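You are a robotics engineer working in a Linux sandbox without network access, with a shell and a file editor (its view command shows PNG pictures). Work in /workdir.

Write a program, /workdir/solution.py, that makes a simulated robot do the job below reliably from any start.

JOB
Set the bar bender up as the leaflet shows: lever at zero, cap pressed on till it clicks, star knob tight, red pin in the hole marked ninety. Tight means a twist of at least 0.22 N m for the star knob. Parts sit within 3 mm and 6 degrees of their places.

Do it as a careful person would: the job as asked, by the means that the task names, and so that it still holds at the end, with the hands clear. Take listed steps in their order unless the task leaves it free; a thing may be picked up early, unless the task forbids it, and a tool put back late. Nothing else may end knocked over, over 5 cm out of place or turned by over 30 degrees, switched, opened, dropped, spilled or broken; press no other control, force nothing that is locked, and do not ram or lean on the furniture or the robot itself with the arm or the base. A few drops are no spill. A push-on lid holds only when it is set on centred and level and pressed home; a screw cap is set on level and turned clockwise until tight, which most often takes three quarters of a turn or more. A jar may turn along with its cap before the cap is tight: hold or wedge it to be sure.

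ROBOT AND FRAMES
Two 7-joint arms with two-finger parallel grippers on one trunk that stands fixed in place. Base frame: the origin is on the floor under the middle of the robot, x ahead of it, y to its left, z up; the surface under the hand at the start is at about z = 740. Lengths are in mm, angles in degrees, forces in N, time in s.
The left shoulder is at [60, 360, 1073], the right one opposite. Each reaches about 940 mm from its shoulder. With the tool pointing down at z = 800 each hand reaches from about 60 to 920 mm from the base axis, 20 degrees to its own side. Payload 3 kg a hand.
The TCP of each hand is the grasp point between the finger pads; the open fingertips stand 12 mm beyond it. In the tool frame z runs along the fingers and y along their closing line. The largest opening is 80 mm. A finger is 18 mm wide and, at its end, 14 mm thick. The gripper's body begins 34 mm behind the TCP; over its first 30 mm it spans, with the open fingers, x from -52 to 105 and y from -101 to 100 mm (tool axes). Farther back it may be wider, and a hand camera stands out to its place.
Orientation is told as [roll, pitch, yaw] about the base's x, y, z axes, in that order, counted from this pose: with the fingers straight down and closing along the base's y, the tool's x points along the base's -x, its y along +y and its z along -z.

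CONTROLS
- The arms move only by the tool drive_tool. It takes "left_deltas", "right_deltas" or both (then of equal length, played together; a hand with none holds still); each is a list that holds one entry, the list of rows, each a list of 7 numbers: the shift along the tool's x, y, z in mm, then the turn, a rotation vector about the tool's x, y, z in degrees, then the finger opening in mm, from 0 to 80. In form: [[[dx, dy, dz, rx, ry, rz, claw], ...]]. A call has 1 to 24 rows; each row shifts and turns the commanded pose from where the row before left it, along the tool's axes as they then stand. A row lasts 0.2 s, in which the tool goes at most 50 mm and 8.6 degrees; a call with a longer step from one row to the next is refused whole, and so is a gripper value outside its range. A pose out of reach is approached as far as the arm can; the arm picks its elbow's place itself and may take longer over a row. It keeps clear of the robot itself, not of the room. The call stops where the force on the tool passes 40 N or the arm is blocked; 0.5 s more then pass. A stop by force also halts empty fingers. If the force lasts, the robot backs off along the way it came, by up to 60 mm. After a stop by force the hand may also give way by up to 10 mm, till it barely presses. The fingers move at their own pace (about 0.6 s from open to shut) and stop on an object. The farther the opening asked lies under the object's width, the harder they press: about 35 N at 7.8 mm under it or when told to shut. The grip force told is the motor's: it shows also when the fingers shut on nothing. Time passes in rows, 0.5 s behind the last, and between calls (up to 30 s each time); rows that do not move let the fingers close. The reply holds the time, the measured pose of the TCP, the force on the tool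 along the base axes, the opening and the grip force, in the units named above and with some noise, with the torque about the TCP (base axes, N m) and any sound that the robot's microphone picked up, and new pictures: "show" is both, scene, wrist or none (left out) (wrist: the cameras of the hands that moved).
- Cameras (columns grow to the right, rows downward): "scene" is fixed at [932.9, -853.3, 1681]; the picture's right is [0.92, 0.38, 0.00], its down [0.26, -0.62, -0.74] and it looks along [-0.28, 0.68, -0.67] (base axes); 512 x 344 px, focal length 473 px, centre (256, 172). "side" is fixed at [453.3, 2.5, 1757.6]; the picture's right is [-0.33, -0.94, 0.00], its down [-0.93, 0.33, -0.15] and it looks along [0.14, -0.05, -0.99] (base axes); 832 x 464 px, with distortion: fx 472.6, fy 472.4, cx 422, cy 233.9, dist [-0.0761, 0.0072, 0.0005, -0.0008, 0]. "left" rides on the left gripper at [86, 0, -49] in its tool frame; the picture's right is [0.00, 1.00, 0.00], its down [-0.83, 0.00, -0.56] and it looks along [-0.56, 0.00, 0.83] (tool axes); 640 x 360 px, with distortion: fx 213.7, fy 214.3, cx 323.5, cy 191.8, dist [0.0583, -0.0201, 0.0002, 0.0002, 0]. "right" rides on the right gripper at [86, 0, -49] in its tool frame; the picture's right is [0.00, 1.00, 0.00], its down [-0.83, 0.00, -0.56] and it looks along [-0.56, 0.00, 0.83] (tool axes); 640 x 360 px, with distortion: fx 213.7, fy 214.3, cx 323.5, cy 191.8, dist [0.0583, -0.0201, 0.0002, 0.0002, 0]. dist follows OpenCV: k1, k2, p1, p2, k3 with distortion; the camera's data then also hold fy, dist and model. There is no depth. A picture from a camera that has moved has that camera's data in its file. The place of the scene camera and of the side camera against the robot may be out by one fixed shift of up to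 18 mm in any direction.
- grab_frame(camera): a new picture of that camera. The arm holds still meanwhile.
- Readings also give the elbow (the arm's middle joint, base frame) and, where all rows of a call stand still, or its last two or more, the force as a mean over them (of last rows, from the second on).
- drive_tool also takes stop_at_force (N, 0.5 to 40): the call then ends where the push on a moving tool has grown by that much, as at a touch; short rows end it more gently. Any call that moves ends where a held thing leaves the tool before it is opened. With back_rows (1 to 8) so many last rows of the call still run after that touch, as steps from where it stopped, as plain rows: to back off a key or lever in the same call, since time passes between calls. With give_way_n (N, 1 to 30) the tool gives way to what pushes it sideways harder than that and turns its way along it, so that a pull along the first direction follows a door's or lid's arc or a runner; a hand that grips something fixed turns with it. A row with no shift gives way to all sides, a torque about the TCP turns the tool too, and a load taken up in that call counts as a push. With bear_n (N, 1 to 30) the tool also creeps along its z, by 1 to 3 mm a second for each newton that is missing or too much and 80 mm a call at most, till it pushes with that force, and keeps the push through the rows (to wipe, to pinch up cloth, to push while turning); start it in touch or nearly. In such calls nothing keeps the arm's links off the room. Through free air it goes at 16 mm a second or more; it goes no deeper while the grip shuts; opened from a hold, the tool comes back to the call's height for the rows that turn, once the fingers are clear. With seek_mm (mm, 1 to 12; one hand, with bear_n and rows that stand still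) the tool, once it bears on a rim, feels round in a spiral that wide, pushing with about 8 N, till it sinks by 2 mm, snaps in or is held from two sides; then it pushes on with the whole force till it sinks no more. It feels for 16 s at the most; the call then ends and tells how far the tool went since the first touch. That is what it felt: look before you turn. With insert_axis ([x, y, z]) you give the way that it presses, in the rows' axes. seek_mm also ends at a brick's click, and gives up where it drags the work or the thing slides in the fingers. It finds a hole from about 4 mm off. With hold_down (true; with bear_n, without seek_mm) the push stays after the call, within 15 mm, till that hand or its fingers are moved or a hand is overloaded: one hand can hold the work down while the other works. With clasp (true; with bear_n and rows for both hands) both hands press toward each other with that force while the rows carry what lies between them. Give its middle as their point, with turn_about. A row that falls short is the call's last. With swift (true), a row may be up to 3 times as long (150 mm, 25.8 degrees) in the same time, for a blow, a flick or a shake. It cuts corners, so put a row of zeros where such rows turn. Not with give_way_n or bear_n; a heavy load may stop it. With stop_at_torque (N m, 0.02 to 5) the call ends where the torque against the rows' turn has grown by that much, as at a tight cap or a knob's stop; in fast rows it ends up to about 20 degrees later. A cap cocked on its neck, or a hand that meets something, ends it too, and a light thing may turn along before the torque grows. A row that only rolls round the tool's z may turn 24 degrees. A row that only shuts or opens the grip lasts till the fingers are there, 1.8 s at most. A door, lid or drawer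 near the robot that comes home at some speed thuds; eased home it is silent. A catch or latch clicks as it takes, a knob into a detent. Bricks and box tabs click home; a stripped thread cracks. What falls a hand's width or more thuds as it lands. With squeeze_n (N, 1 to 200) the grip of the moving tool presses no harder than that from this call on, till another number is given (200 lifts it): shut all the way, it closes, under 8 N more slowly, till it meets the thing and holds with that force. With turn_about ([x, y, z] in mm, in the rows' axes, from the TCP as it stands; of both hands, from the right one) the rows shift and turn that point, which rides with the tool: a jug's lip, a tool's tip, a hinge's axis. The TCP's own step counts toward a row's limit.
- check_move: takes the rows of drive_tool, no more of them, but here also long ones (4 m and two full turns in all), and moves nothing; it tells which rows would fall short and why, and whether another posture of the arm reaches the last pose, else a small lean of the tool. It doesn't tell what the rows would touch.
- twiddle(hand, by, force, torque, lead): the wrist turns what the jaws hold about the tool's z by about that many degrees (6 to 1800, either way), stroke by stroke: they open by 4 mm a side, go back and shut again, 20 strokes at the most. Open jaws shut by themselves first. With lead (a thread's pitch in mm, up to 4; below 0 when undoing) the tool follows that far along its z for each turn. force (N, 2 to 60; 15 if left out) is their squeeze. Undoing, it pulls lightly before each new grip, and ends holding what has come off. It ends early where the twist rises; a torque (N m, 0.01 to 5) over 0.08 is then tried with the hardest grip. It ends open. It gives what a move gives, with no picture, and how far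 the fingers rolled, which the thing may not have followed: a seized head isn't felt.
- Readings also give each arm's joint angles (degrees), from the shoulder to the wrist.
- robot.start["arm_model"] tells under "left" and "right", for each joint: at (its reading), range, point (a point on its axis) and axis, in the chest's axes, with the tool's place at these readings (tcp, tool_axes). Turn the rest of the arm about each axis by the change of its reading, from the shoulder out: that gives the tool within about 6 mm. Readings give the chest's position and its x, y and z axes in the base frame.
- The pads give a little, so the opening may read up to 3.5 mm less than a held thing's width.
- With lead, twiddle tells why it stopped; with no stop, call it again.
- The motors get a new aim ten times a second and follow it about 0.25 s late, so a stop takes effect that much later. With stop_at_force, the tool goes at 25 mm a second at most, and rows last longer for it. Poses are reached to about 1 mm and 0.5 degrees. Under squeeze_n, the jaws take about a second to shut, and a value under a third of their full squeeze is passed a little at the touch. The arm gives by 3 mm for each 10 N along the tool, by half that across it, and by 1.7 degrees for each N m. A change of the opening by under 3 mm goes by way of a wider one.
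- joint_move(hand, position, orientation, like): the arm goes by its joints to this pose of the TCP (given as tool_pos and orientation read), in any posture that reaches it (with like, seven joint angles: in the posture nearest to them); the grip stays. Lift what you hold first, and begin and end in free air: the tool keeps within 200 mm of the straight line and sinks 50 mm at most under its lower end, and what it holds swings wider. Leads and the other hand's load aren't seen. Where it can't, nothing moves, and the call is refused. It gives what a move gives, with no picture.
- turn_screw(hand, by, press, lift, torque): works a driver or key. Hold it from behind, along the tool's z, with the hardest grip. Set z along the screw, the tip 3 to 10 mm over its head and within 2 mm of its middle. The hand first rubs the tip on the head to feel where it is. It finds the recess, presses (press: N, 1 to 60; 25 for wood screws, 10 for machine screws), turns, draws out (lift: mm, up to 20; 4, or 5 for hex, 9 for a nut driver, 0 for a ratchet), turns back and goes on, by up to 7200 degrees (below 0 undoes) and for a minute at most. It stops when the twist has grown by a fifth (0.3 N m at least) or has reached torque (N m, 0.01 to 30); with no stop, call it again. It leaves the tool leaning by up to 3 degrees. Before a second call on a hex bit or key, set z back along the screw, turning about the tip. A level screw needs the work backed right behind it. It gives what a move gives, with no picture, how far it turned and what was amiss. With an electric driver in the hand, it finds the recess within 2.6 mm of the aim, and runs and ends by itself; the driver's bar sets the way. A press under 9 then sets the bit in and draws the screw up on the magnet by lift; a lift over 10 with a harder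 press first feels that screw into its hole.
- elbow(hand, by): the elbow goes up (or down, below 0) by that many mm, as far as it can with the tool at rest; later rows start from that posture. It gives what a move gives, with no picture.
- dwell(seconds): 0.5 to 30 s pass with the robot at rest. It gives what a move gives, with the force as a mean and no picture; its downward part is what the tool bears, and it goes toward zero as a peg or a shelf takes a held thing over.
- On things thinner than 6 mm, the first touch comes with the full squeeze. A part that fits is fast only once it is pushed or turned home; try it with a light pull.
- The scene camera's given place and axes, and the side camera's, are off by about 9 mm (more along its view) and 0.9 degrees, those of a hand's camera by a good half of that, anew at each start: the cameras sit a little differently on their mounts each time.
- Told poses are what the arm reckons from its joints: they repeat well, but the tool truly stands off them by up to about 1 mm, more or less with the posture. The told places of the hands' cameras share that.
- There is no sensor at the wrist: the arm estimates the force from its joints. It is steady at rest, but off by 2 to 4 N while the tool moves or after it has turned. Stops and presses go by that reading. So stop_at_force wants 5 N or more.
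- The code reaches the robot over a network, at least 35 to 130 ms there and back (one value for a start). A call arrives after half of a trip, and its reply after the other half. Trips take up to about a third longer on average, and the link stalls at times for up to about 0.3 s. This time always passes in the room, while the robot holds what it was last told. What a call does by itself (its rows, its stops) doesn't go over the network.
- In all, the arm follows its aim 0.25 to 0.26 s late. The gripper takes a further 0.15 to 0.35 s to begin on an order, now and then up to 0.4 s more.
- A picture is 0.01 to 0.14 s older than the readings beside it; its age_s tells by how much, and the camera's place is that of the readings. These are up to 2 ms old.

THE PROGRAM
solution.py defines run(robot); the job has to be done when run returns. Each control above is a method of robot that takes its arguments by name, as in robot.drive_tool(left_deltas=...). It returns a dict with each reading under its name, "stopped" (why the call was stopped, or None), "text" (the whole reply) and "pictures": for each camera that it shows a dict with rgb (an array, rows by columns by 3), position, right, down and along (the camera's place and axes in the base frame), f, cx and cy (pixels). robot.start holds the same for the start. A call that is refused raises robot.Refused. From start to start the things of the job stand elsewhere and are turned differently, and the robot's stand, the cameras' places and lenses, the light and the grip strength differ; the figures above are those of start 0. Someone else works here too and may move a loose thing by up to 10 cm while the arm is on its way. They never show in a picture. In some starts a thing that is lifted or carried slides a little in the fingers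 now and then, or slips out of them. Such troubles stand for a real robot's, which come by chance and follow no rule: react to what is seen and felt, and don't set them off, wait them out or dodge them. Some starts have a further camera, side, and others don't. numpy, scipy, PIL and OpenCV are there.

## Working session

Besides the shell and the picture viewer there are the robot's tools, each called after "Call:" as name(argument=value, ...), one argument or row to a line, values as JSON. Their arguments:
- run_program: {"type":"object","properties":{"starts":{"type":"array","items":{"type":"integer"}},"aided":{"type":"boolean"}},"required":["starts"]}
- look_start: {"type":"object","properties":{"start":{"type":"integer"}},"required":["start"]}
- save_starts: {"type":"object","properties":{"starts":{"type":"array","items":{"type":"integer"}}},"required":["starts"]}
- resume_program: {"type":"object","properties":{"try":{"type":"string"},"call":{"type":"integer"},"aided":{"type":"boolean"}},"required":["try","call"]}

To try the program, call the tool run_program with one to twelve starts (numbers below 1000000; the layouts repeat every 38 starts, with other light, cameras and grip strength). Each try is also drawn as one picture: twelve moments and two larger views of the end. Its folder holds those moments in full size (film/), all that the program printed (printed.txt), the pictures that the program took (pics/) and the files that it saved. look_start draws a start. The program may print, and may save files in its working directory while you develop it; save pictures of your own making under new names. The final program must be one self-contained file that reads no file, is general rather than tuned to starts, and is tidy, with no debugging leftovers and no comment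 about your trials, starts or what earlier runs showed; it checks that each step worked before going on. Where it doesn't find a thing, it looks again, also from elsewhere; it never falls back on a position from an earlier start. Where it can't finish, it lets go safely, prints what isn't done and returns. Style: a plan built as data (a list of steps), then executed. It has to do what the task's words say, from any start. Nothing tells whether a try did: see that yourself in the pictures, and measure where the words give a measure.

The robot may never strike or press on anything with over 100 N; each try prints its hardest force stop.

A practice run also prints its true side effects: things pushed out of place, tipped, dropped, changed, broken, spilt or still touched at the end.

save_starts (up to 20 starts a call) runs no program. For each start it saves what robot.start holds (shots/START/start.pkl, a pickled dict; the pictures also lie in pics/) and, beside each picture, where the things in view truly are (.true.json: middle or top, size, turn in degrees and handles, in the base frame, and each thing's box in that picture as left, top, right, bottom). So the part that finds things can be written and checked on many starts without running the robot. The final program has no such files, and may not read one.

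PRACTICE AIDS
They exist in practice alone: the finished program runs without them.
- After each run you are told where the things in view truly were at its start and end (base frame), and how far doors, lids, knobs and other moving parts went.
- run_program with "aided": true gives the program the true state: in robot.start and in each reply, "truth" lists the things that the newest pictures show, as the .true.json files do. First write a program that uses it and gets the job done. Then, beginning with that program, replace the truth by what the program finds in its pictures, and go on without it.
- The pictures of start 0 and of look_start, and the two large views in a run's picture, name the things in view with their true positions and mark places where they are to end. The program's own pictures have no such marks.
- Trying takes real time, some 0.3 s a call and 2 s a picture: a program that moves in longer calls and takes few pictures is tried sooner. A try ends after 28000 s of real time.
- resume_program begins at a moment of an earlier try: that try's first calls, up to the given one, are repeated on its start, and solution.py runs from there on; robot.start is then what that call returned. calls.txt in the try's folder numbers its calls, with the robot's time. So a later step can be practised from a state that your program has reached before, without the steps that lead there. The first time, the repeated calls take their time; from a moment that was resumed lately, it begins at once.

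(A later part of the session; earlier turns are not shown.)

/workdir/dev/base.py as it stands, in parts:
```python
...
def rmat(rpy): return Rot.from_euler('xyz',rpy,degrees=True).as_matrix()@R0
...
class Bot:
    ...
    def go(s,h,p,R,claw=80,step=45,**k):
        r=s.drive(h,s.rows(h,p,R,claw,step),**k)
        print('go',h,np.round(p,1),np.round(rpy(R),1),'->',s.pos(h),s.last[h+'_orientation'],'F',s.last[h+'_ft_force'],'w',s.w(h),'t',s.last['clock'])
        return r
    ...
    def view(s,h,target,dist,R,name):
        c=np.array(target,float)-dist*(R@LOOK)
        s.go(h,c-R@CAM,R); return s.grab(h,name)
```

Call:
run_program(
  starts=[1],
  aided=true,
)

```text
start 1: the program ran to its end; ended at 16 s after 20 calls; force stops 0; side effects: none; picture: runs/002_start1/film.png
truly, at the start (base frame, mm): bending lever middle [606.0, -128.0, 762.0], turned 5.0 degrees; counter roller middle [479.0, 1.0, 753.0], turned -171.0 degrees; forming roll middle [465.0, 229.0, 753.0], turned 21.0 degrees; nylon washer middle [490.0, 315.0, 744.0], turned 9.0 degrees; stop block middle [427.0, -244.0, 758.0], turned 116.0 degrees; angle pin middle [914.0, -173.0, 768.0], turned 114.0 degrees; retaining cap middle [572.0, 396.0, 747.0], turned 36.0 degrees; star knob middle [684.0, 488.0, 754.0], turned -136.0 degrees; pin block middle [705.0, -270.0, 755.0], turned -90.0 degrees; leaflet middle [930.0, 156.0, 873.0], turned -88.0 degrees
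truly, at the end (base frame, mm): bending lever middle [606.0, -128.0, 762.0], turned 5.0 degrees; counter roller middle [479.0, 1.0, 753.0], turned -171.0 degrees; forming roll middle [465.0, 229.0, 753.0], turned 21.0 degrees; nylon washer middle [490.0, 315.0, 744.0], turned 9.0 degrees; stop block middle [427.0, -244.0, 758.0], turned 116.0 degrees; angle pin middle [914.0, -173.0, 768.0], turned 114.0 degrees; retaining cap middle [572.0, 396.0, 747.0], turned 36.0 degrees; star knob middle [684.0, 488.0, 754.0], turned -136.0 degrees; leaflet middle [930.0, 156.0, 873.0], turned -88.0 degrees; pin block middle [705.0, -270.0, 755.0], turned -90.0 degrees
p_z': [740.0, 1005.0]}]
go left [898.8 279.  995.5] [  0. -28.   2.] -> [898.2 278.1 995.4] [0.1, -28.0, 1.8] F [-0.7, -0.2, 2.3] w 80.1 t 2.2
go left [903.1 155.  995.5] [  0. -28.   2.] -> [903.5 154.7 995.2] [0.1, -27.9, 2.0] F [-2.4, -0.9, 2.9] w 80.1 t 3.6
go left [907.2  39.  995.5] [  0. -28.   2.] -> [904.8  92.1 995. ] [0.0, -28.0, 2.0] F [-1.8, 0.0, 1.7] w 80.1 t 4.8
go left [871.   39.  923.9] [  0. -28.   2.] -> [871.3  39.2 924.9] [0.1, -28.1, 2.1] F [-2.1, -1.4, 2.0] w 80.1 t 6.2
go left [867.  155.  923.9] [  0. -28.   2.] -> [866.8 154.5 923.6] [-0.2, -28.0, 1.9] F [-1.2, 0.8, 2.3] w 80.1 t 7.7
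go left [862.6 279.  923.9] [  0. -28.   2.] -> [862.9 277.7 924.1] [-0.1, -28.0, 1.9] F [-0.9, 0.1, 2.4] w 80.1 t 9.7
go left [829.1 279.  857.7] [  0. -28.   2.] -> [828.8 279.4 857.3] [-0.1, -28.0, 2.4] F [-1.5, 1.5, 1.3] w 80.1 t 11.5
go left [833.5 155.  857.7] [  0. -28.   2.] -> [833.  154.5 857.5] [0.2, -28.1, 1.8] F [-1.6, 0.1, 3.1] w 80.1 t 12.8
go left [837.5  39.  857.7] [  0. -28.   2.] -> [837.6  39.6 858.1] [0.3, -27.9, 1.9] F [-2.0, -0.1, 3.2] w 80.1 t 14.0
taken dict_keys(['stopped', 'text', 'taken', 'truth', 'pictures'])
clock: 14.0
left_tool_pos: [837.6, 39.6, 858.1]
left_orientation: [0.3, -27.9, 1.9]
left_ft_force: [-2.0, -0.1, 3.2]
left_torque: [0.05, -0.03, -0.03]
left_gripper_width: 80.1
left_gripper_force: 0.0
left_joint angles: [32.8, 60.3, -14.1, 66.1, -3.4, 30.1, 32.9]
left_elbow: [335.1, 207.1, 1160.0]
right_tool_pos: [532.0, -120.1, 1058.3]
right_orientation: [-0.1, 0.0, 0.0]
right_ft_force: [0.8, -0.7, 0.8]
right_torque: [0.07, -0.07, -0.18]
right_gripper_width: 80.1
right_gripper_force: 0.1
right_joint angles: [21.1, -2.3, 5.7, 123.2, 0.2, 59.1, 26.7]
right_elbow: [122.0, -326.9, 1392.1]
left joints allow a turn about the tool's z of: [260.0, -100.0]
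chest position: [0.2, -0.0, 1072.8]
chest axes: [[1.0, 0.0, 0.0001], [0.0, 1.0, -0.0001], [-0.0001, 0.0001, 1.0]] dict_keys(['stopped', 'text', 'clock', 'left_tool_pos', 'left_orientation', 'left_ft_force', 'left_torque', 'left_gripper_width', 'left_gripper_force', 'left_joint angles', 'left_elbow', 'right_tool_pos', 'right_orientation', 'right_ft_force', 'right_torque', 'right_gripper_width', 'right_gripper_force', 'right_joint angles', 'right_elbow', "left joints allow a turn about the tool's z of", 'chest position', 'chest axes', 'truth', 'pictures'])
go left [769.  151.4 991.3] [  0. -28.   2.] -> [769.  152.4 990.1] [-0.3, -27.8, 2.0] F [-1.7, 0.4, 3.2] w 80.1 t 15.8
```

```bash
cd /workdir; ls -R runs/002_start1 | head -70; cat runs/002_start1/calls.txt | head -5; python3 -c "
import cv2,numpy as np,glob,pickle
fs=sorted(glob.glob('runs/002_start1/*leaf*.pkl'))
ims=[pickle.load(open(f,'rb'))['pictures']['left']['rgb'][::-1,::-1,::-1] for f in fs]
cv2.imwrite('v/a.png',cv2.resize(ims[-1],None,fx=2.5,fy=2.5,interpolation=cv2.INTER_CUBIC))
"
```

```text
runs/002_start1:
000_leaf.pkl
001_leaf.pkl
002_leaf.pkl
003_leaf.pkl
004_leaf.pkl
005_leaf.pkl
006_leaf.pkl
007_leaf.pkl
008_leaf.pkl
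009_leafall.pkl
calls.txt
film
film.png
pics
printed.txt
solution.py

runs/002_start1/film:
00_0s.png
01_0s.png
02_6s.png
03_6s.png
04_6s.png
05_6s.png
06_11s.png
07_11s.png
08_11s.png
09_11s.png
10_16s.png
11_16s.png

runs/002_start1/pics:
000_left.json
000_left.png
000_right.json
000_right.png
000_scene.json
000_scene.png
000_side.json
000_side.png
002_left.json
002_left.png
004_left.json
004_left.png
006_left.json
006_left.png
009_left.json
009_left.png
011_left.json
011_left.png
013_left.json
013_left.png
016_left.json
016_left.png
018_left.json
018_left.png
020_left.json
020_left.png
022_left.json
022_left.png
1 2.2 s drive_tool
2 2.3 s grab_frame
3 3.6 s drive_tool
4 3.6 s grab_frame
5 4.8 s drive_tool
```

View /workdir/v/a.png

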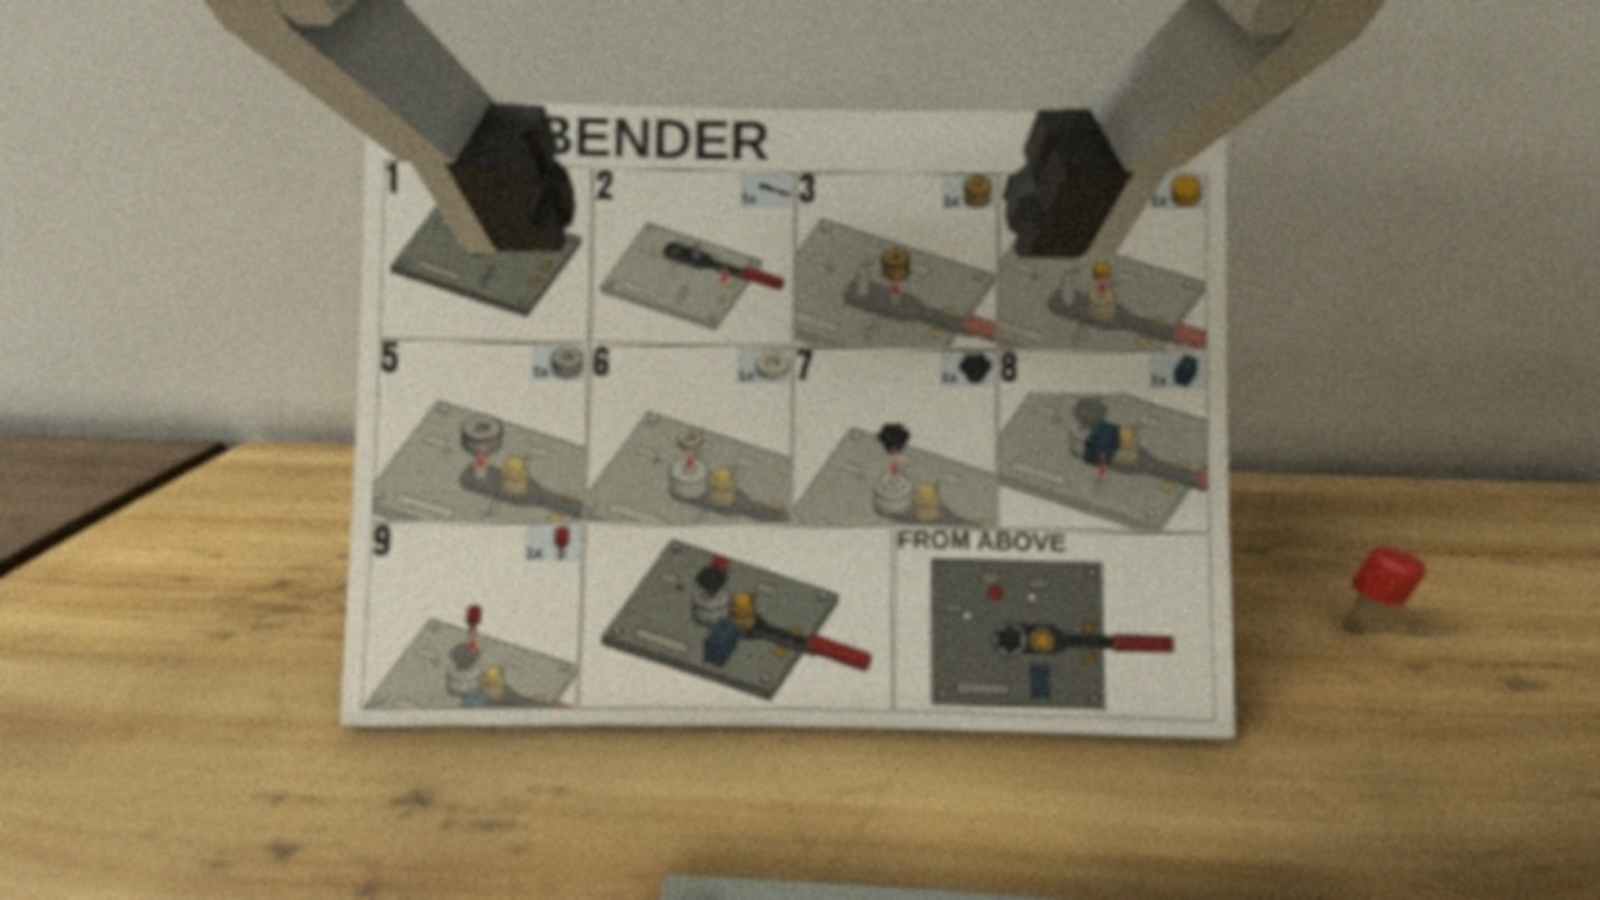

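```bash
cd /workdir; python3 -c "
import cv2,numpy as np,glob,pickle
fs=sorted(glob.glob('runs/002_start1/*leaf*.pkl'))
ims=[pickle.load(open(f,'rb'))['pictures']['left']['rgb'][::-1,::-1,::-1][70:300,110:530] for f in fs]
m=np.vstack([np.hstack([ims[1],ims[2]]),np.hstack([ims[5],ims[3]]),np.hstack([ims[6],ims[8]])])
cv2.imwrite('v/a.png',cv2.resize(m,None,fx=1.9,fy=1.9,interpolation=cv2.INTER_CUBIC))
"
```

```text
(no output)
```

View /workdir/v/a.png

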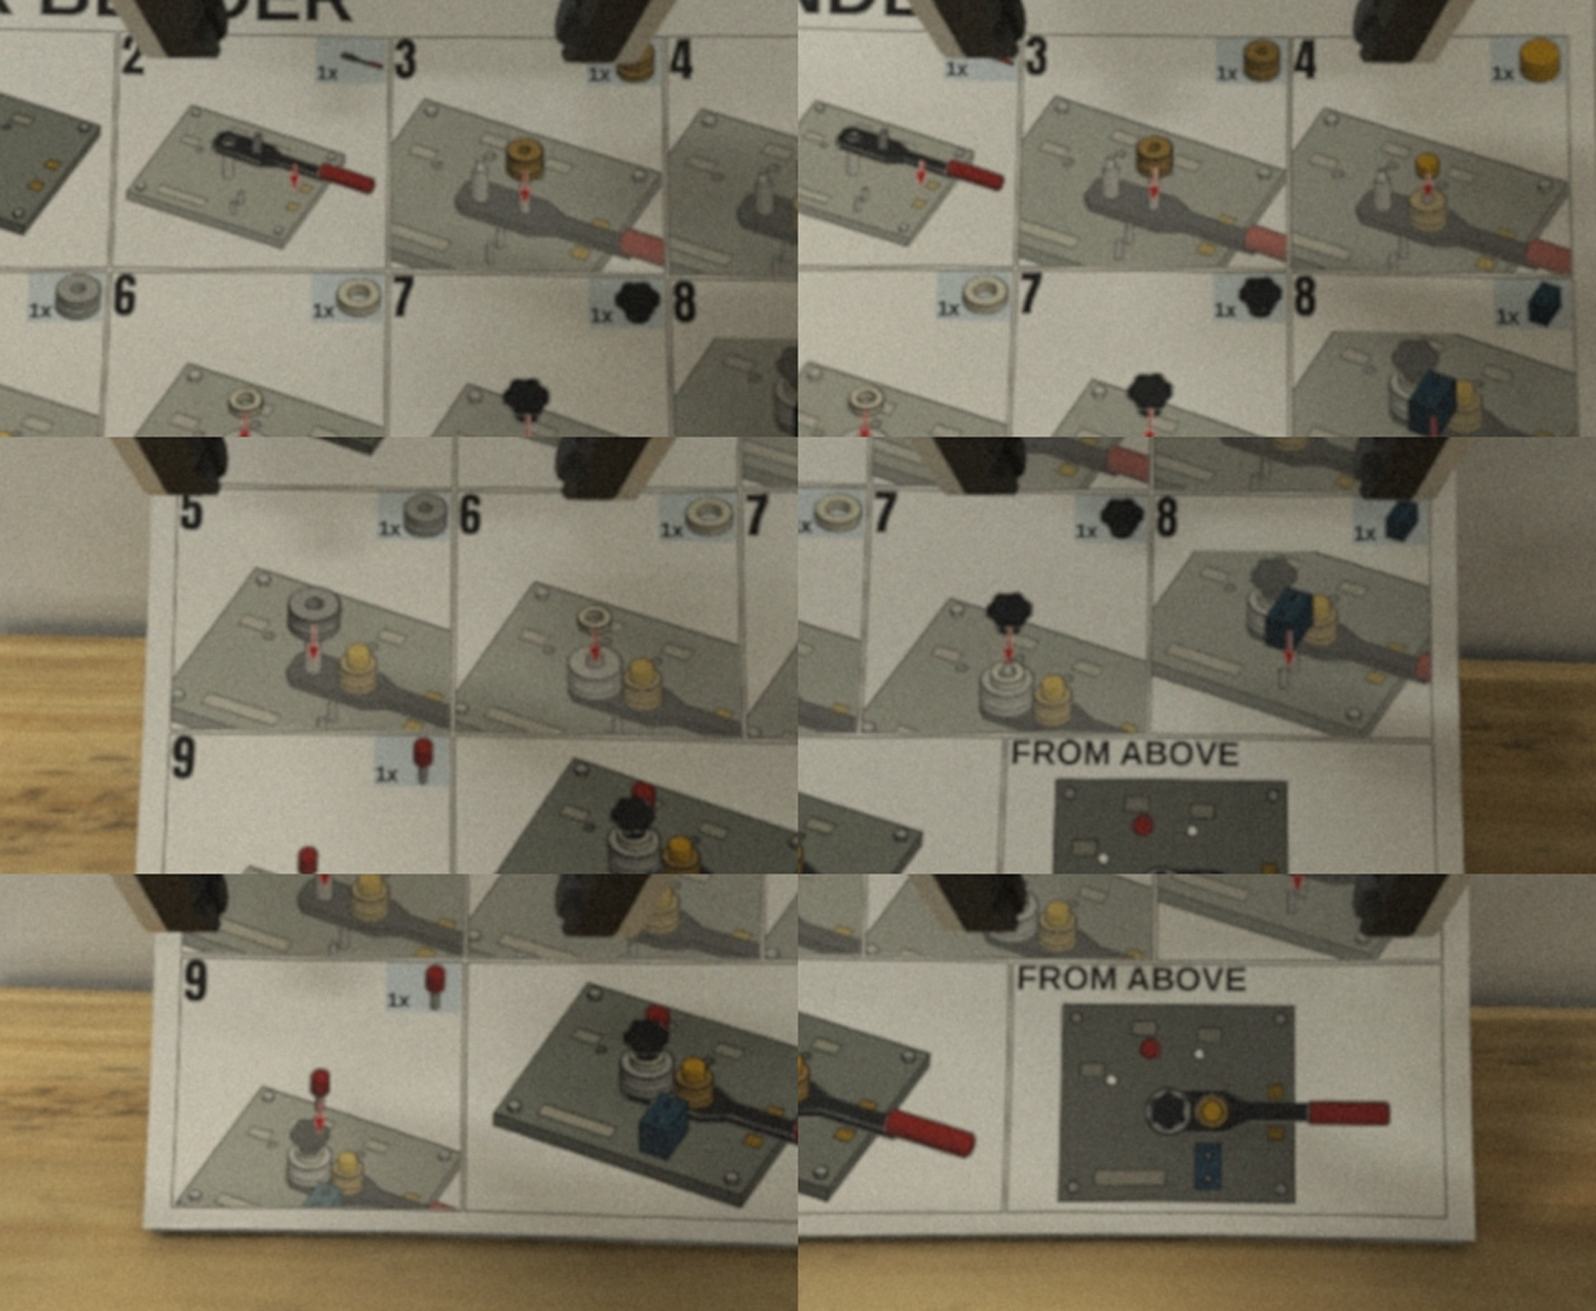

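```bash
cd /workdir; cat > dev/cam.py <<'E'
import numpy as np, cv2, pickle, json, glob
def proj(p,P):
    Q=(np.asarray(P,float)-p['position'])@np.array([p['right'],p['down'],p['along']]).T
    z=np.maximum(Q[...,2],1e-3); x=Q[...,0]/z; y=Q[...,1]/z
    if 'dist' in p:
        k1,k2,p1,p2,k3=p['dist']; r2=np.minimum(x*x+y*y,3.5); g=1+k1*r2+k2*r2*r2
        x,y=x*g+2*p1*x*y+p2*(r2+2*x*x),y*g+p1*(r2+2*y*y)+2*p2*x*y
    return np.stack([p['f']*x+p['cx'],p.get('fy',p['f'])*y+p['cy']],-1)
def top(p,z=750,x=(1050,350),y=(600,-650),res=2.5):
    X,Y=np.meshgrid(np.arange(x[0],x[1],-res),np.arange(y[0],y[1],-res),indexing='ij')
    uv=proj(p,np.stack([X,Y,X*0+z],-1)).astype(np.float32)
    return cv2.remap(p['rgb'],uv[...,0],uv[...,1],cv2.INTER_LINEAR)
def start(s): return pickle.load(open(f'/workdir/shots/{s}/start.pkl','rb'))
def truth(s):
    T={}
    for f in glob.glob(f'/workdir/shots/{s}/pics/*.true.json'):
        for t in json.load(open(f))['things']: T[t['name']]=t
    return T
def grid(ims,n):
    ims=list(ims)
    while len(ims)%n: ims.append(ims[0]*0)
    return np.vstack([np.hstack(ims[i:i+n]) for i in range(0,len(ims),n)])
def save(im,name='a'): cv2.imwrite(f'/workdir/v/{name}.png',np.ascontiguousarray(im[...,::-1]) if im.ndim==3 else im)
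E
cd dev; python3 -c "
from cam import *
ims=[]
for s in range(20):
    P=start(s)['pictures']
    c=min([k for k in P if k in('side','scene')],key=lambda k:P[k]['along'][2])
    print(s,list(P),P['left']['f'],P['right']['cx'],P['left']['dist'])
    im=top(P[c],res=3); cv2.putText(im,str(s),(5,20),0,0.7,(0,255,255),2); ims.append(im)
save(grid(ims,4))
"
```

```text
0 ['scene', 'right', 'left', 'side'] 213.7 323.5 [ 0.0583 -0.0201  0.0002  0.0002  0.    ]
1 ['scene', 'right', 'left', 'side'] 213.7 323.5 [ 0.0583 -0.0201  0.0002  0.0002  0.    ]
2 ['scene', 'right', 'left', 'side'] 213.7 323.5 [ 0.0583 -0.0201  0.0002  0.0002  0.    ]
3 ['scene', 'right', 'left', 'side'] 213.7 323.5 [ 0.0583 -0.0201  0.0002  0.0002  0.    ]
4 ['scene', 'right', 'left', 'side'] 213.7 323.5 [ 0.0583 -0.0201  0.0002  0.0002  0.    ]
5 ['scene', 'right', 'left', 'side'] 213.7 323.5 [ 0.0583 -0.0201  0.0002  0.0002  0.    ]
6 ['scene', 'right', 'left', 'side'] 213.7 323.5 [ 0.0583 -0.0201  0.0002  0.0002  0.    ]
7 ['scene', 'right', 'left', 'side'] 213.7 323.5 [ 0.0583 -0.0201  0.0002  0.0002  0.    ]
8 ['scene', 'right', 'left', 'side'] 213.7 323.5 [ 0.0583 -0.0201  0.0002  0.0002  0.    ]
9 ['scene', 'right', 'left', 'side'] 213.7 323.5 [ 0.0583 -0.0201  0.0002  0.0002  0.    ]
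10 ['scene', 'right', 'left', 'side'] 213.7 323.5 [ 0.0583 -0.0201  0.0002  0.0002  0.    ]
11 ['scene', 'right', 'left', 'side'] 213.7 323.5 [ 0.0583 -0.0201  0.0002  0.0002  0.    ]
12 ['scene', 'right', 'left', 'side'] 213.7 323.5 [ 0.0583 -0.0201  0.0002  0.0002  0.    ]
13 ['scene', 'right', 'left', 'side'] 213.7 323.5 [ 0.0583 -0.0201  0.0002  0.0002  0.    ]
14 ['scene', 'right', 'left', 'side'] 213.7 323.5 [ 0.0583 -0.0201  0.0002  0.0002  0.    ]
15 ['scene', 'right', 'left', 'side'] 213.7 323.5 [ 0.0583 -0.0201  0.0002  0.0002  0.    ]
16 ['scene', 'right', 'left', 'side'] 213.7 323.5 [ 0.0583 -0.0201  0.0002  0.0002  0.    ]
17 ['scene', 'right', 'left', 'side'] 213.7 323.5 [ 0.0583 -0.0201  0.0002  0.0002  0.    ]
18 ['scene', 'right', 'left', 'side'] 213.7 323.5 [ 0.0583 -0.0201  0.0002  0.0002  0.    ]
19 ['scene', 'right', 'left', 'side'] 213.7 323.5 [ 0.0583 -0.0201  0.0002  0.0002  0.    ]
```

View /workdir/v/a.png

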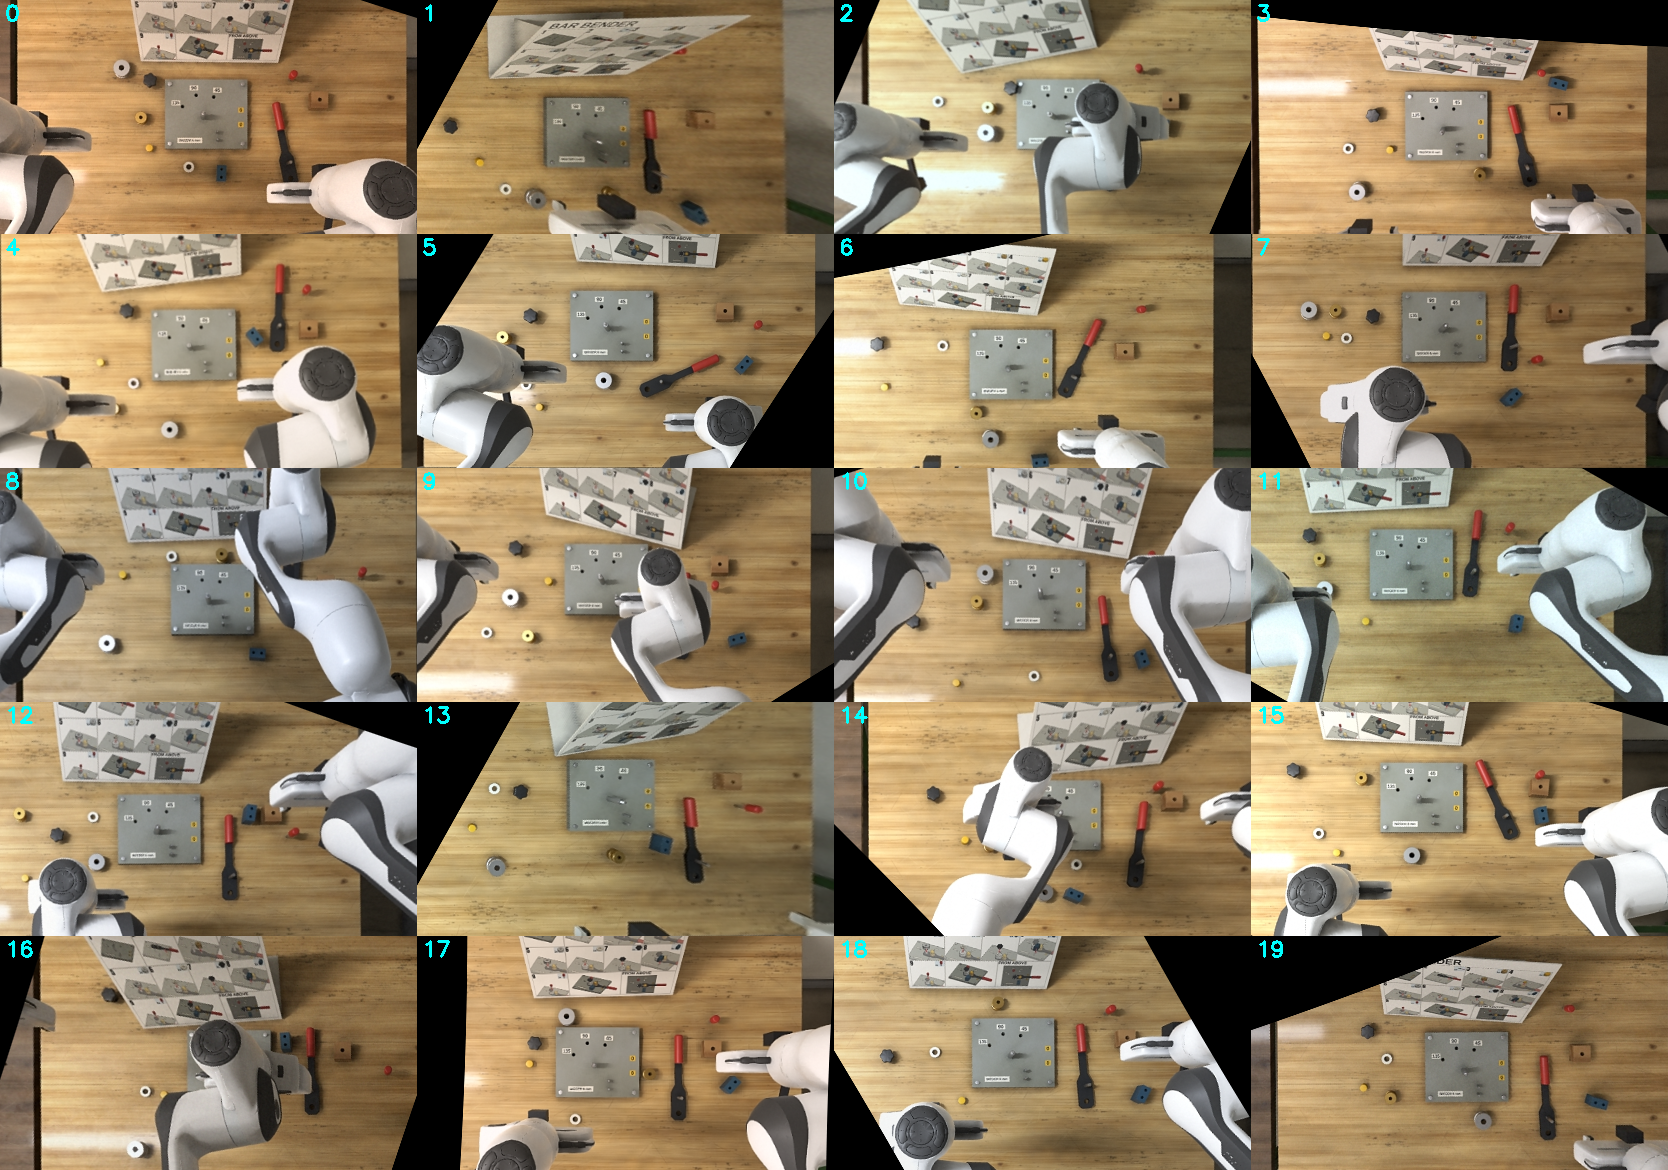

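```bash
cd /workdir; cat > dev/e2.py <<'E'
def run(robot):
    b=Bot(robot)
    T={t['name']:t for t in robot.start['truth']}
    b.go('right',[450,-480,1080],rmat([0,0,0]))
    c=[705,-15,765]
    for ori,d in (([0,25,0],260),([0,30,0],190),([0,0,0],190),([0,-20,0],210),([0,20,45],200),([0,20,-45],200),([0,25,-90],200),([0,-20,-90],210),([0,15,-135],220),([0,0,-170],230),([0,0,-90],230)):
        b.view('left',c,d,rmat(ori),'plate')
    for n in ('forming roll','star knob','counter roller','retaining cap','nylon washer','stop block'):
        c=T[n]['centre']
        for ori,d in (([0,0,0],230),([0,0,0],140),([0,-25,0],170),([0,0,-70],170),([0,0,-70],135),([0,0,0],230)):
            if d==230 and ori==[0,0,0]:
                b.go('left',[c[0]-40,c[1],900],rmat(ori)); continue
            if n in('stop block','nylon washer') and ori[1]<0: ori=[0,-25,-70]
            b.view('left',c,d,rmat(ori),n.replace(' ','_'))
    b.go('left',[500,450,1050],rmat([0,0,0]))
    for n,c in (('lever',[550,-282,750]),('lever',[650,-262,750]),('pin',T['angle pin']['centre']),('block',[755,-360,760])):
        for ori,d in (([0,0,0],230),([0,25,0],160),([0,0,80],170),([0,-25,80],190),([0,0,40],230)):
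            b.view('right',c,d,rmat(ori),n)
    c=[705,-15,765]
    for ori,d in (([0,25,0],260),([0,30,0],190),([0,0,0],190),([0,-20,0],210),([0,20,-45],200),([0,20,45],200),([0,25,90],200),([0,-20,90],210),([0,15,135],220),([0,0,170],230),([0,0,90],230)):
        b.view('right',c,d,rmat(ori),'plate')
E
cat dev/base.py dev/e2.py > solution.py
```

```text
(no output)
```

Call:
run_program(
  starts=[0],
  aided=true,
)

```text
start 0: the program ran to its end; ended at 158 s after 146 calls; force stops 0; side effects: none; picture: runs/003_start0/film.png
truly, at the start (base frame, mm): bending lever middle [625.0, -267.0, 762.0], turned 11.0 degrees; counter roller middle [702.0, 167.0, 753.0], turned -43.0 degrees; forming roll middle [851.0, 225.0, 753.0], turned -112.0 degrees; nylon washer middle [555.0, 23.0, 744.0], turned -157.0 degrees; stop block middle [534.0, -75.0, 758.0], turned 88.0 degrees; angle pin middle [824.0, -286.0, 768.0], turned -168.0 degrees; retaining cap middle [613.0, 143.0, 747.0], turned 89.0 degrees; star knob middle [815.0, 139.0, 754.0], turned -99.0 degrees
truly, at the end (base frame, mm): bending lever middle [682.0, -292.0, 762.0], turned 5.0 degrees; counter roller middle [702.0, 167.0, 753.0], turned -43.0 degrees; forming roll middle [851.0, 225.0, 753.0], turned -112.0 degrees; nylon washer middle [555.0, 23.0, 744.0], turned -157.0 degrees; stop block middle [534.0, -75.0, 758.0], turned 88.0 degrees; angle pin middle [824.0, -286.0, 768.0], turned -168.0 degrees; retaining cap middle [613.0, 143.0, 747.0], turned 89.0 degrees; star knob middle [815.0, 139.0, 754.0], turned -99.0 degrees; leaflet middle [973.0, -41.0, 873.0], turned -91.0 degrees; pin block middle [755.0, -370.0, 755.0], turned -90.0 degrees
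 [ 780.7 -284.9  908.3] [0.2, 0.4, -0.2] F [-0.9, 0.9, 0.6] w 79.9 t 115.0
go right [ 855.6 -286.   845.2] [ 0. 25.  0.] -> [ 816.5 -285.1  876.2] [-0.1, 12.5, 0.0] F [0.5, 0.5, 1.2] w 79.9 t 116.6
go right [ 822.3 -295.5  859.6] [ 0.  0. 80.] -> [ 822.4 -295.4  860.3] [-0.1, 0.0, 80.1] F [-1.7, 1.7, 4.4] w 79.9 t 119.5
go right [ 812.8 -349.6  857.1] [  0. -25.  80.] -> [ 813.4 -350.   857.1] [0.2, -24.9, 79.9] F [-0.8, 2.7, 4.0] w 79.9 t 121.1
go right [ 790.8 -313.9  909.2] [ 0.  0. 40.] -> [ 790.2 -313.7  909.1] [-0.3, -0.2, 39.9] F [-1.3, 0.9, 2.1] w 79.9 t 123.2
go right [ 711.6 -360.   901.2] [0. 0. 0.] -> [ 711.4 -360.1  901.1] [0.0, 0.0, -0.3] F [0.8, 1.1, 1.8] w 79.9 t 124.9
go right [ 786.6 -360.   837.2] [ 0. 25.  0.] -> [ 779.2 -359.5  842.8] [0.3, 22.9, 0.4] F [0.5, -0.3, 1.2] w 79.9 t 126.5
go right [ 753.3 -369.5  851.6] [ 0.  0. 80.] -> [ 753.6 -369.2  851.7] [-0.2, 0.0, 80.4] F [0.3, 2.1, 3.3] w 79.9 t 129.4
go right [ 743.8 -423.6  849.1] [  0. -25.  80.] -> [ 743.5 -423.7  850. ] [-0.1, -24.7, 79.7] F [-1.3, 2.2, 4.4] w 79.9 t 131.7
go right [ 721.8 -387.9  901.2] [ 0.  0. 40.] -> [ 721.7 -388.   899.8] [0.1, 0.1, 39.9] F [-0.3, 1.2, 1.4] w 79.9 t 134.3
go right [720.5 -15.  940.9] [ 0. 25.  0.] -> [719.5 -59.4 938.6] [1.2, 21.9, 5.0] F [0.6, 0.5, 0.7] w 79.9 t 136.9
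go right [741. -15. 869.] [ 0. 30.  0.] -> [718.7 -59.5 936.5] [1.2, 22.1, 5.1] F [0.7, 1.2, 0.5] w 79.9 t 137.8
go right [684.1 -15.  873.1] [0. 0. 0.] -> [684.3 -16.  873.7] [0.2, 0.0, 0.0] F [0.7, 1.9, 0.2] w 79.9 t 139.7
go right [632.2 -15.  871.1] [  0. -20.   0.] -> [631.2 -14.7 870. ] [-0.2, -20.1, 0.4] F [-1.8, 2.4, 0.2] w 79.9 t 141.1
go right [715.5 -25.5 883.4] [ -0.  20. -45.] -> [714.8 -25.4 883.6] [-0.2, 20.0, -45.5] F [0.8, 0.5, -2.3] w 79.9 t 143.4
go right [715.5  -4.5 883.4] [ 0. 20. 45.] -> [713.8 -17.  882.9] [-0.3, 20.0, -0.2] F [-0.3, 0.5, -1.2] w 79.9 t 145.7
go right [705.   10.2 881.7] [ 0. 25. 90.] -> [712.9 -16.4 882.9] [-0.2, 20.0, 1.7] F [0.3, -0.3, -0.9] w 79.9 t 146.6
go right [705.  -87.8 871.1] [  0. -20.  90.] -> [705.3 -87.7 871.4] [-0.4, -19.9, 90.3] F [-1.0, 3.3, 5.4] w 79.9 t 149.8
go right [706.5 -16.5 903.1] [  0.  15. 135.] -> [707.  -16.6 903. ] [0.2, 14.8, 134.9] F [-0.5, 0.6, 4.3] w 79.9 t 152.2
go right [747.7 -22.5 906.2] [  0.   0. 170.] -> [747.1 -22.1 907.4] [-0.3, 0.0, 170.0] F [-1.2, 2.0, 4.8] w 79.9 t 154.7
go right [705.  -58.4 906.2] [ 0.  0. 90.] -> [704.9 -58.7 906.4] [0.1, 0.1, 89.9] F [0.3, 2.2, 3.4] w 79.9 t 157.5
```

```bash
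cd /workdir; head -14 runs/003_start0/printed.txt | cut -c1-130; cd dev; cat >> cam.py <<'E'
def load(run,pat='*'):
    out=[]
    for f in sorted(glob.glob(f'/workdir/runs/{run}*/{pat}.pkl')):
        d=pickle.load(open(f,'rb')); h,p=next(iter(d['pictures'].items())); p=dict(p); p['h']=h; p['name']=f.split('/')[-1][:-4]; p['rd']=d.get('hand'); p['truth']={t['name']:t for t in d.get('truth',[])}; out.append(p)
    return out
def crop(p,P,r=60,s=3):
    u,v=proj(p,P); M=np.array([[-s,0,s*(u+r)],[0,-s,s*(v+r)]])
    return cv2.warpAffine(p['rgb'],M,(int(2*r*s),int(2*r*s)),flags=cv2.INTER_CUBIC)
E
python3 -c "
from cam import *
L=load('003','*plate')
save(cv2.resize(grid([L[i]['rgb'][::-1,::-1] for i in (2,3,7,8,13,18)],2),None,fx=1.3,fy=1.3,interpolation=cv2.INTER_CUBIC))
"
```

```text
go right [ 450 -480 1080] [0. 0. 0.] -> [ 449.1 -480.4 1080.6] [0.2, 0.0, 0.1] F [0.3, 1.8, 0.5] w 79.9 t 1.8
go left [720.5 -15.  940.9] [ 0. 25.  0.] -> [702.   22.5 956.5] [-0.1, 21.9, 0.1] F [-1.0, -0.1, 1.2] w 79.9 t 4.6
go left [741. -15. 869.] [ 0. 30.  0.] -> [702.1  22.7 955.3] [0.0, 22.0, 0.1] F [-0.2, -0.1, 1.3] w 79.9 t 5.5
go left [684.1 -15.  873.1] [0. 0. 0.] -> [684.1 -13.8 872.6] [-0.1, 0.1, 0.1] F [-0.6, 0.1, 0.0] w 79.9 t 7.1
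go left [632.2 -15.  871.1] [  0. -20.   0.] -> [631.  -15.6 871.6] [-0.2, -19.9, -0.2] F [-0.3, 0.5, -0.1] w 79.9 t 8.5
go left [715.5  -4.5 883.4] [ 0. 20. 45.] -> [715.1  -5.3 883.7] [0.5, 19.8, 45.4] F [0.2, 0.7, 2.4] w 79.9 t 10.8
go left [715.5 -25.5 883.4] [ -0.  20. -45.] -> [713.3 -10.2 882.7] [0.3, 19.5, 15.0] F [-1.8, 0.4, 1.0] w 79.9 t 12.5
go left [705.  -40.2 881.7] [ -0.  25. -90.] -> [712.6 -10.8 882.8] [0.2, 19.5, 12.8] F [-0.6, 0.8, 0.3] w 79.9 t 13.4
go left [705.   57.8 871.1] [  0. -20. -90.] -> [704.5  57.8 871.3] [0.0, -19.9, -90.1] F [-2.2, -0.4, -0.7] w 79.9 t 17.0
go left [706.5 -13.5 903.1] [   0.   15. -135.] -> [708.3 -12.3 903.4] [-0.1, 14.6, -134.9] F [-2.1, -1.7, -2.8] w 79.9 t 19.3
go left [747.7  -7.5 906.2] [   0.    0. -170.] -> [745.9  -9.1 905.7] [0.2, 0.0, -170.3] F [-3.1, -1.2, -1.9] w 79.9 t 21.0
go left [705.   28.4 906.2] [  0.   0. -90.] -> [705.5  28.9 906.6] [0.4, 0.4, -89.7] F [-1.0, -1.1, -2.6] w 79.9 t 23.9
go left [811. 225. 900.] [0. 0. 0.] -> [811.1 224.3 900. ] [-0.4, 0.2, 0.0] F [-1.1, -0.1, 0.4] w 79.9 t 27.0
go left [858.2 225.  819.8] [0. 0. 0.] -> [853.8 225.5 823.4] [0.2, 0.1, -0.1] F [-1.1, 0.2, 0.4] w 79.9 t 28.3
```

View /workdir/v/a.png

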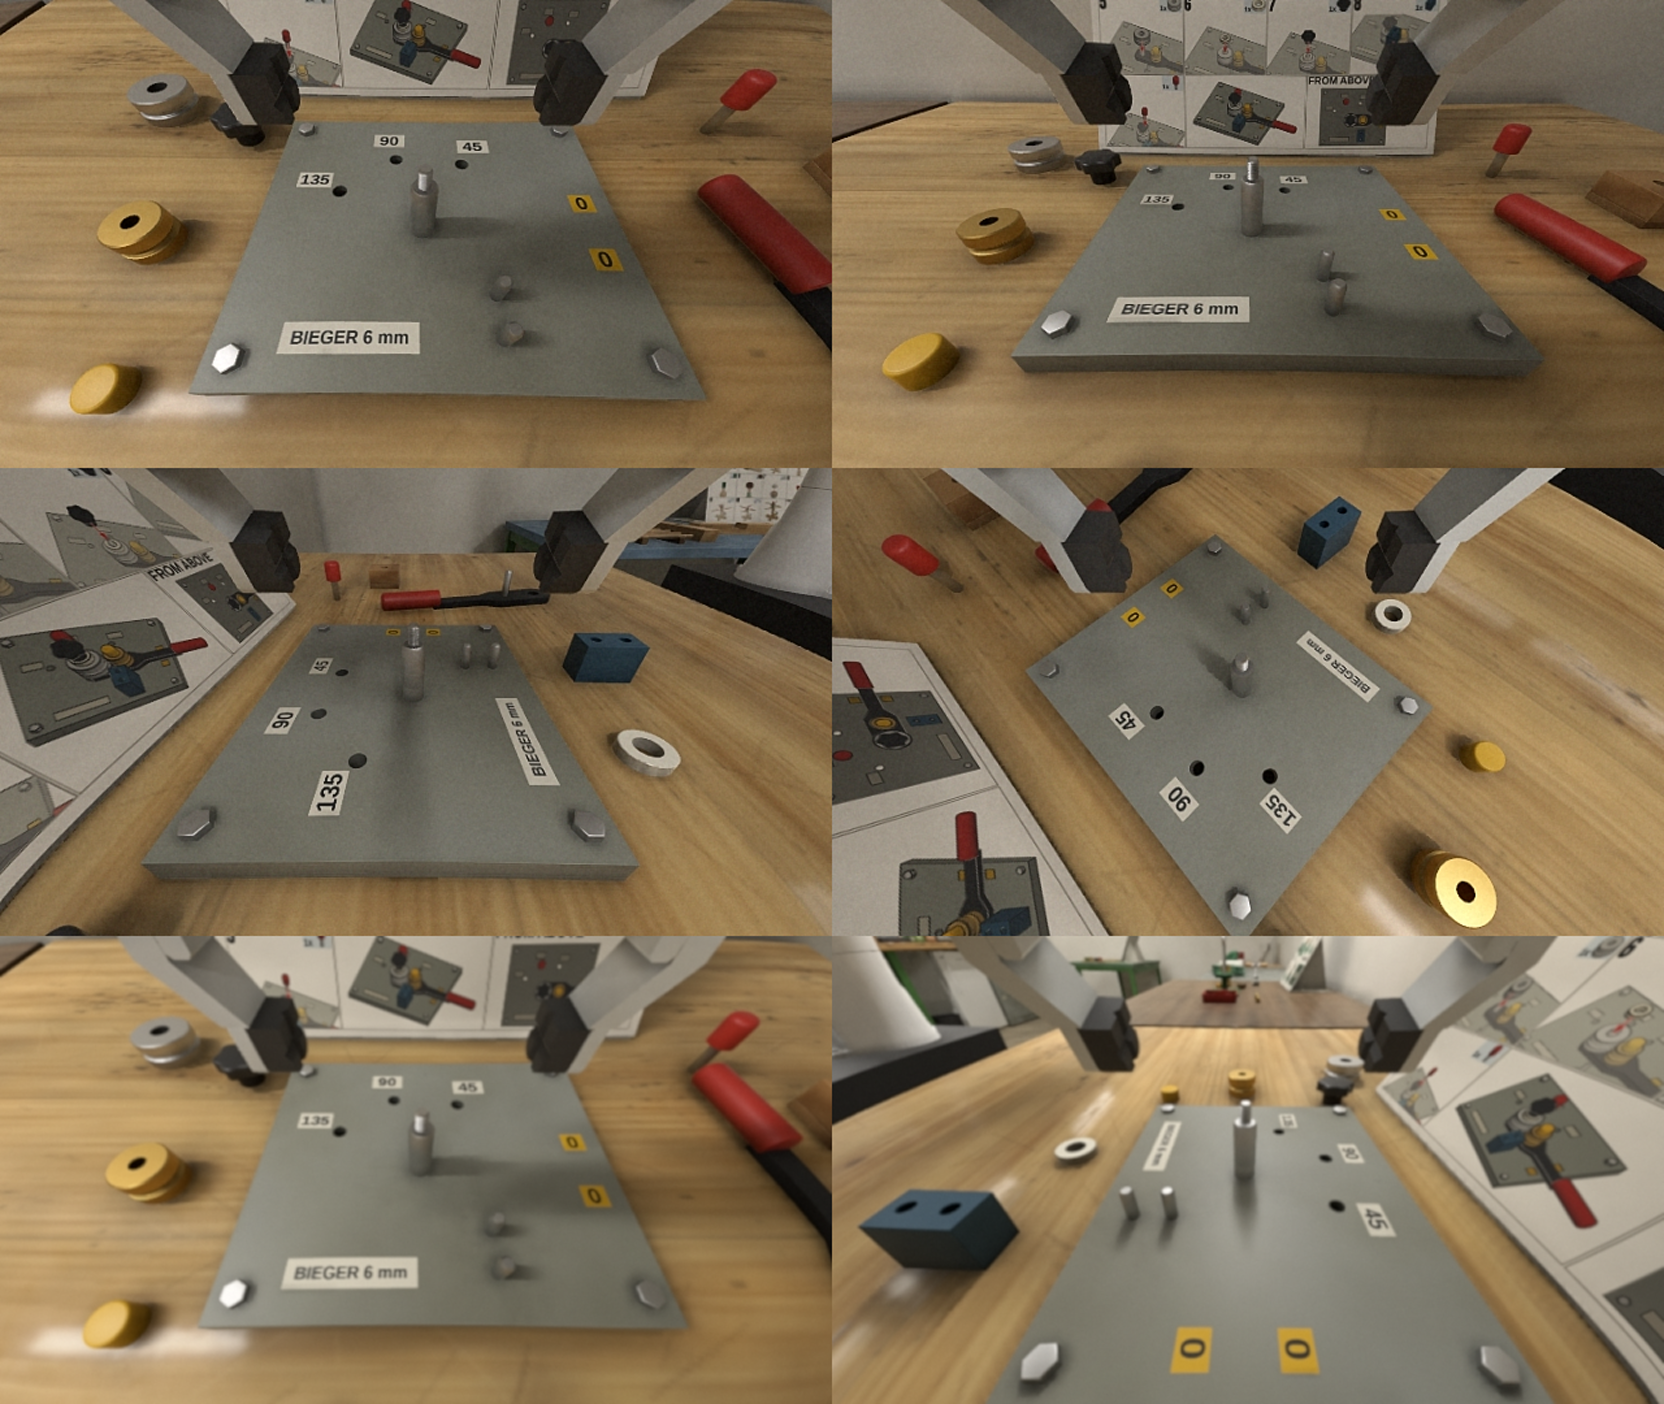

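```bash
cd /workdir/dev; python3 -c "
from cam import *
ims=[]
for n in ('forming roll','star knob','counter roller','retaining cap','nylon washer','stop block'):
    L=load('003','*'+n.replace(' ','_'))
    for i in (0,1,3): ims.append(crop(L[i],L[i]['truth'][n]['centre'],55,2.5))
L=load('003','*pin')
for i in (0,2,3): ims.append(crop(L[i],L[i]['truth']['angle pin']['centre'],55,2.5))
L=load('003','???_block')
for i in (1,2,3): ims.append(crop(L[i],[755,-370,760],55,2.5))
L=load('003','*lever')
print([p['truth']['bending lever']['centre'] for p in L])
a=grid(ims,6)
b=cv2.resize(grid([L[i]['rgb'][::-1,::-1] for i in (7,8)],2),(a.shape[1],464))
save(np.vstack([a,b]))
for p in load('003'):
    if 'bending lever' in p['truth']: print(p['name'],p['rd']['clock'],p['truth']['bending lever']['centre'],end='; ')
"
```

```text
[[625.0, -267.0, 762.0], [682.0, -292.0, 762.0], [682.0, -292.0, 762.0], [682.0, -292.0, 762.0], [682.0, -292.0, 762.0], [682.0, -292.0, 762.0], [682.0, -292.0, 762.0], [682.0, -292.0, 762.0], [682.0, -292.0, 762.0], [682.0, -292.0, 762.0]]
000_plate 4.6 [625.0, -267.0, 762.0]; 001_plate 5.5 [625.0, -267.0, 762.0]; 002_plate 7.1 [625.0, -267.0, 762.0]; 003_plate 8.5 [625.0, -267.0, 762.0]; 004_plate 10.8 [625.0, -267.0, 762.0]; 005_plate 12.5 [625.0, -267.0, 762.0]; 006_plate 13.4 [625.0, -267.0, 762.0]; 007_plate 17.0 [625.0, -267.0, 762.0]; 008_plate 19.3 [625.0, -267.0, 762.0]; 009_plate 21.0 [625.0, -267.0, 762.0]; 010_plate 23.9 [625.0, -267.0, 762.0]; 011_forming_roll 28.3 [625.0, -267.0, 762.0]; 012_forming_roll 30.4 [625.0, -267.0, 762.0]; 013_forming_roll 33.4 [625.0, -267.0, 762.0]; 014_forming_roll 34.9 [625.0, -267.0, 762.0]; 015_star_knob 40.0 [625.0, -267.0, 762.0]; 016_star_knob 41.6 [625.0, -267.0, 762.0]; 017_star_knob 44.4 [625.0, -267.0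, 762.0]; 018_star_knob 45.6 [625.0, -267.0, 762.0]; 019_counter_roller 51.4 [625.0, -267.0, 762.0]; 020_counter_roller 52.9 [625.0, -267.0, 762.0]; 021_counter_roller 55.6 [625.0, -267.0, 762.0]; 022_counter_roller 57.3 [625.0, -267.0, 762.0]; 023_retaining_cap 62.9 [625.0, -267.0, 762.0]; 024_retaining_cap 64.4 [625.0, -267.0, 762.0]; 025_retaining_cap 67.1 [625.0, -267.0, 762.0]; 026_retaining_cap 68.0 [625.0, -267.0, 762.0]; 027_nylon_washer 72.9 [625.0, -267.0, 762.0]; 028_nylon_washer 75.6 [625.0, -267.0, 762.0]; 029_nylon_washer 77.0 [625.0, -267.0, 762.0]; 030_nylon_washer 78.0 [625.0, -267.0, 762.0]; 031_stop_block 82.6 [625.0, -267.0, 762.0]; 032_stop_block 85.5 [625.0, -267.0, 762.0]; 033_stop_block 87.0 [625.0, -267.0, 762.0]; 034_stop_block 87.9 [625.0, -267.0, 762.0]; 035_lever 95.7 [625.0, -267.0, 762.0]; 036_lever 97.1 [682.0, -292.0, 762.0]; 037_lever 100.1 [682.0, -292.0, 762.0]; 038_lever 101.6 [682.0, -292.0, 762.0]; 039_lever 103.6 [682.0, -292.0, 762.0]; 040_lever 105.3 [682.0, -292.0, 762.0]; 041_lever 106.8 [682.0, -292.0, 762.0]; 042_lever 109.7 [682.0, -292.0, 762.0]; 043_lever 111.1 [682.0, -292.0, 762.0]; 044_lever 113.1 [682.0, -292.0, 762.0]; 045_pin 115.0 [682.0, -292.0, 762.0]; 046_pin 116.6 [682.0, -292.0, 762.0]; 047_pin 119.5 [682.0, -292.0, 762.0]; 048_pin 121.1 [682.0, -292.0, 762.0]; 049_pin 123.2 [682.0, -292.0, 762.0]; 050_block 124.9 [682.0, -292.0, 762.0]; 051_block 126.5 [682.0, -292.0, 762.0]; 052_block 129.4 [682.0, -292.0, 762.0]; 053_block 131.7 [682.0, -292.0, 762.0]; 054_block 134.3 [682.0, -292.0, 762.0]; 055_plate 136.9 [682.0, -292.0, 762.0]; 056_plate 137.8 [682.0, -292.0, 762.0]; 057_plate 139.7 [682.0, -292.0, 762.0]; 058_plate 141.1 [682.0, -292.0, 762.0]; 059_plate 143.4 [682.0, -292.0, 762.0]; 060_plate 145.7 [682.0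, -292.0, 762.0]; 061_plate 146.6 [682.0, -292.0, 762.0]; 062_plate 149.8 [682.0, -292.0, 762.0]; 063_plate 152.2 [682.0, -292.0, 762.0]; 064_plate 154.7 [682.0, -292.0, 762.0]; 065_plate 157.5 [682.0, -292.0, 762.0]; 
```

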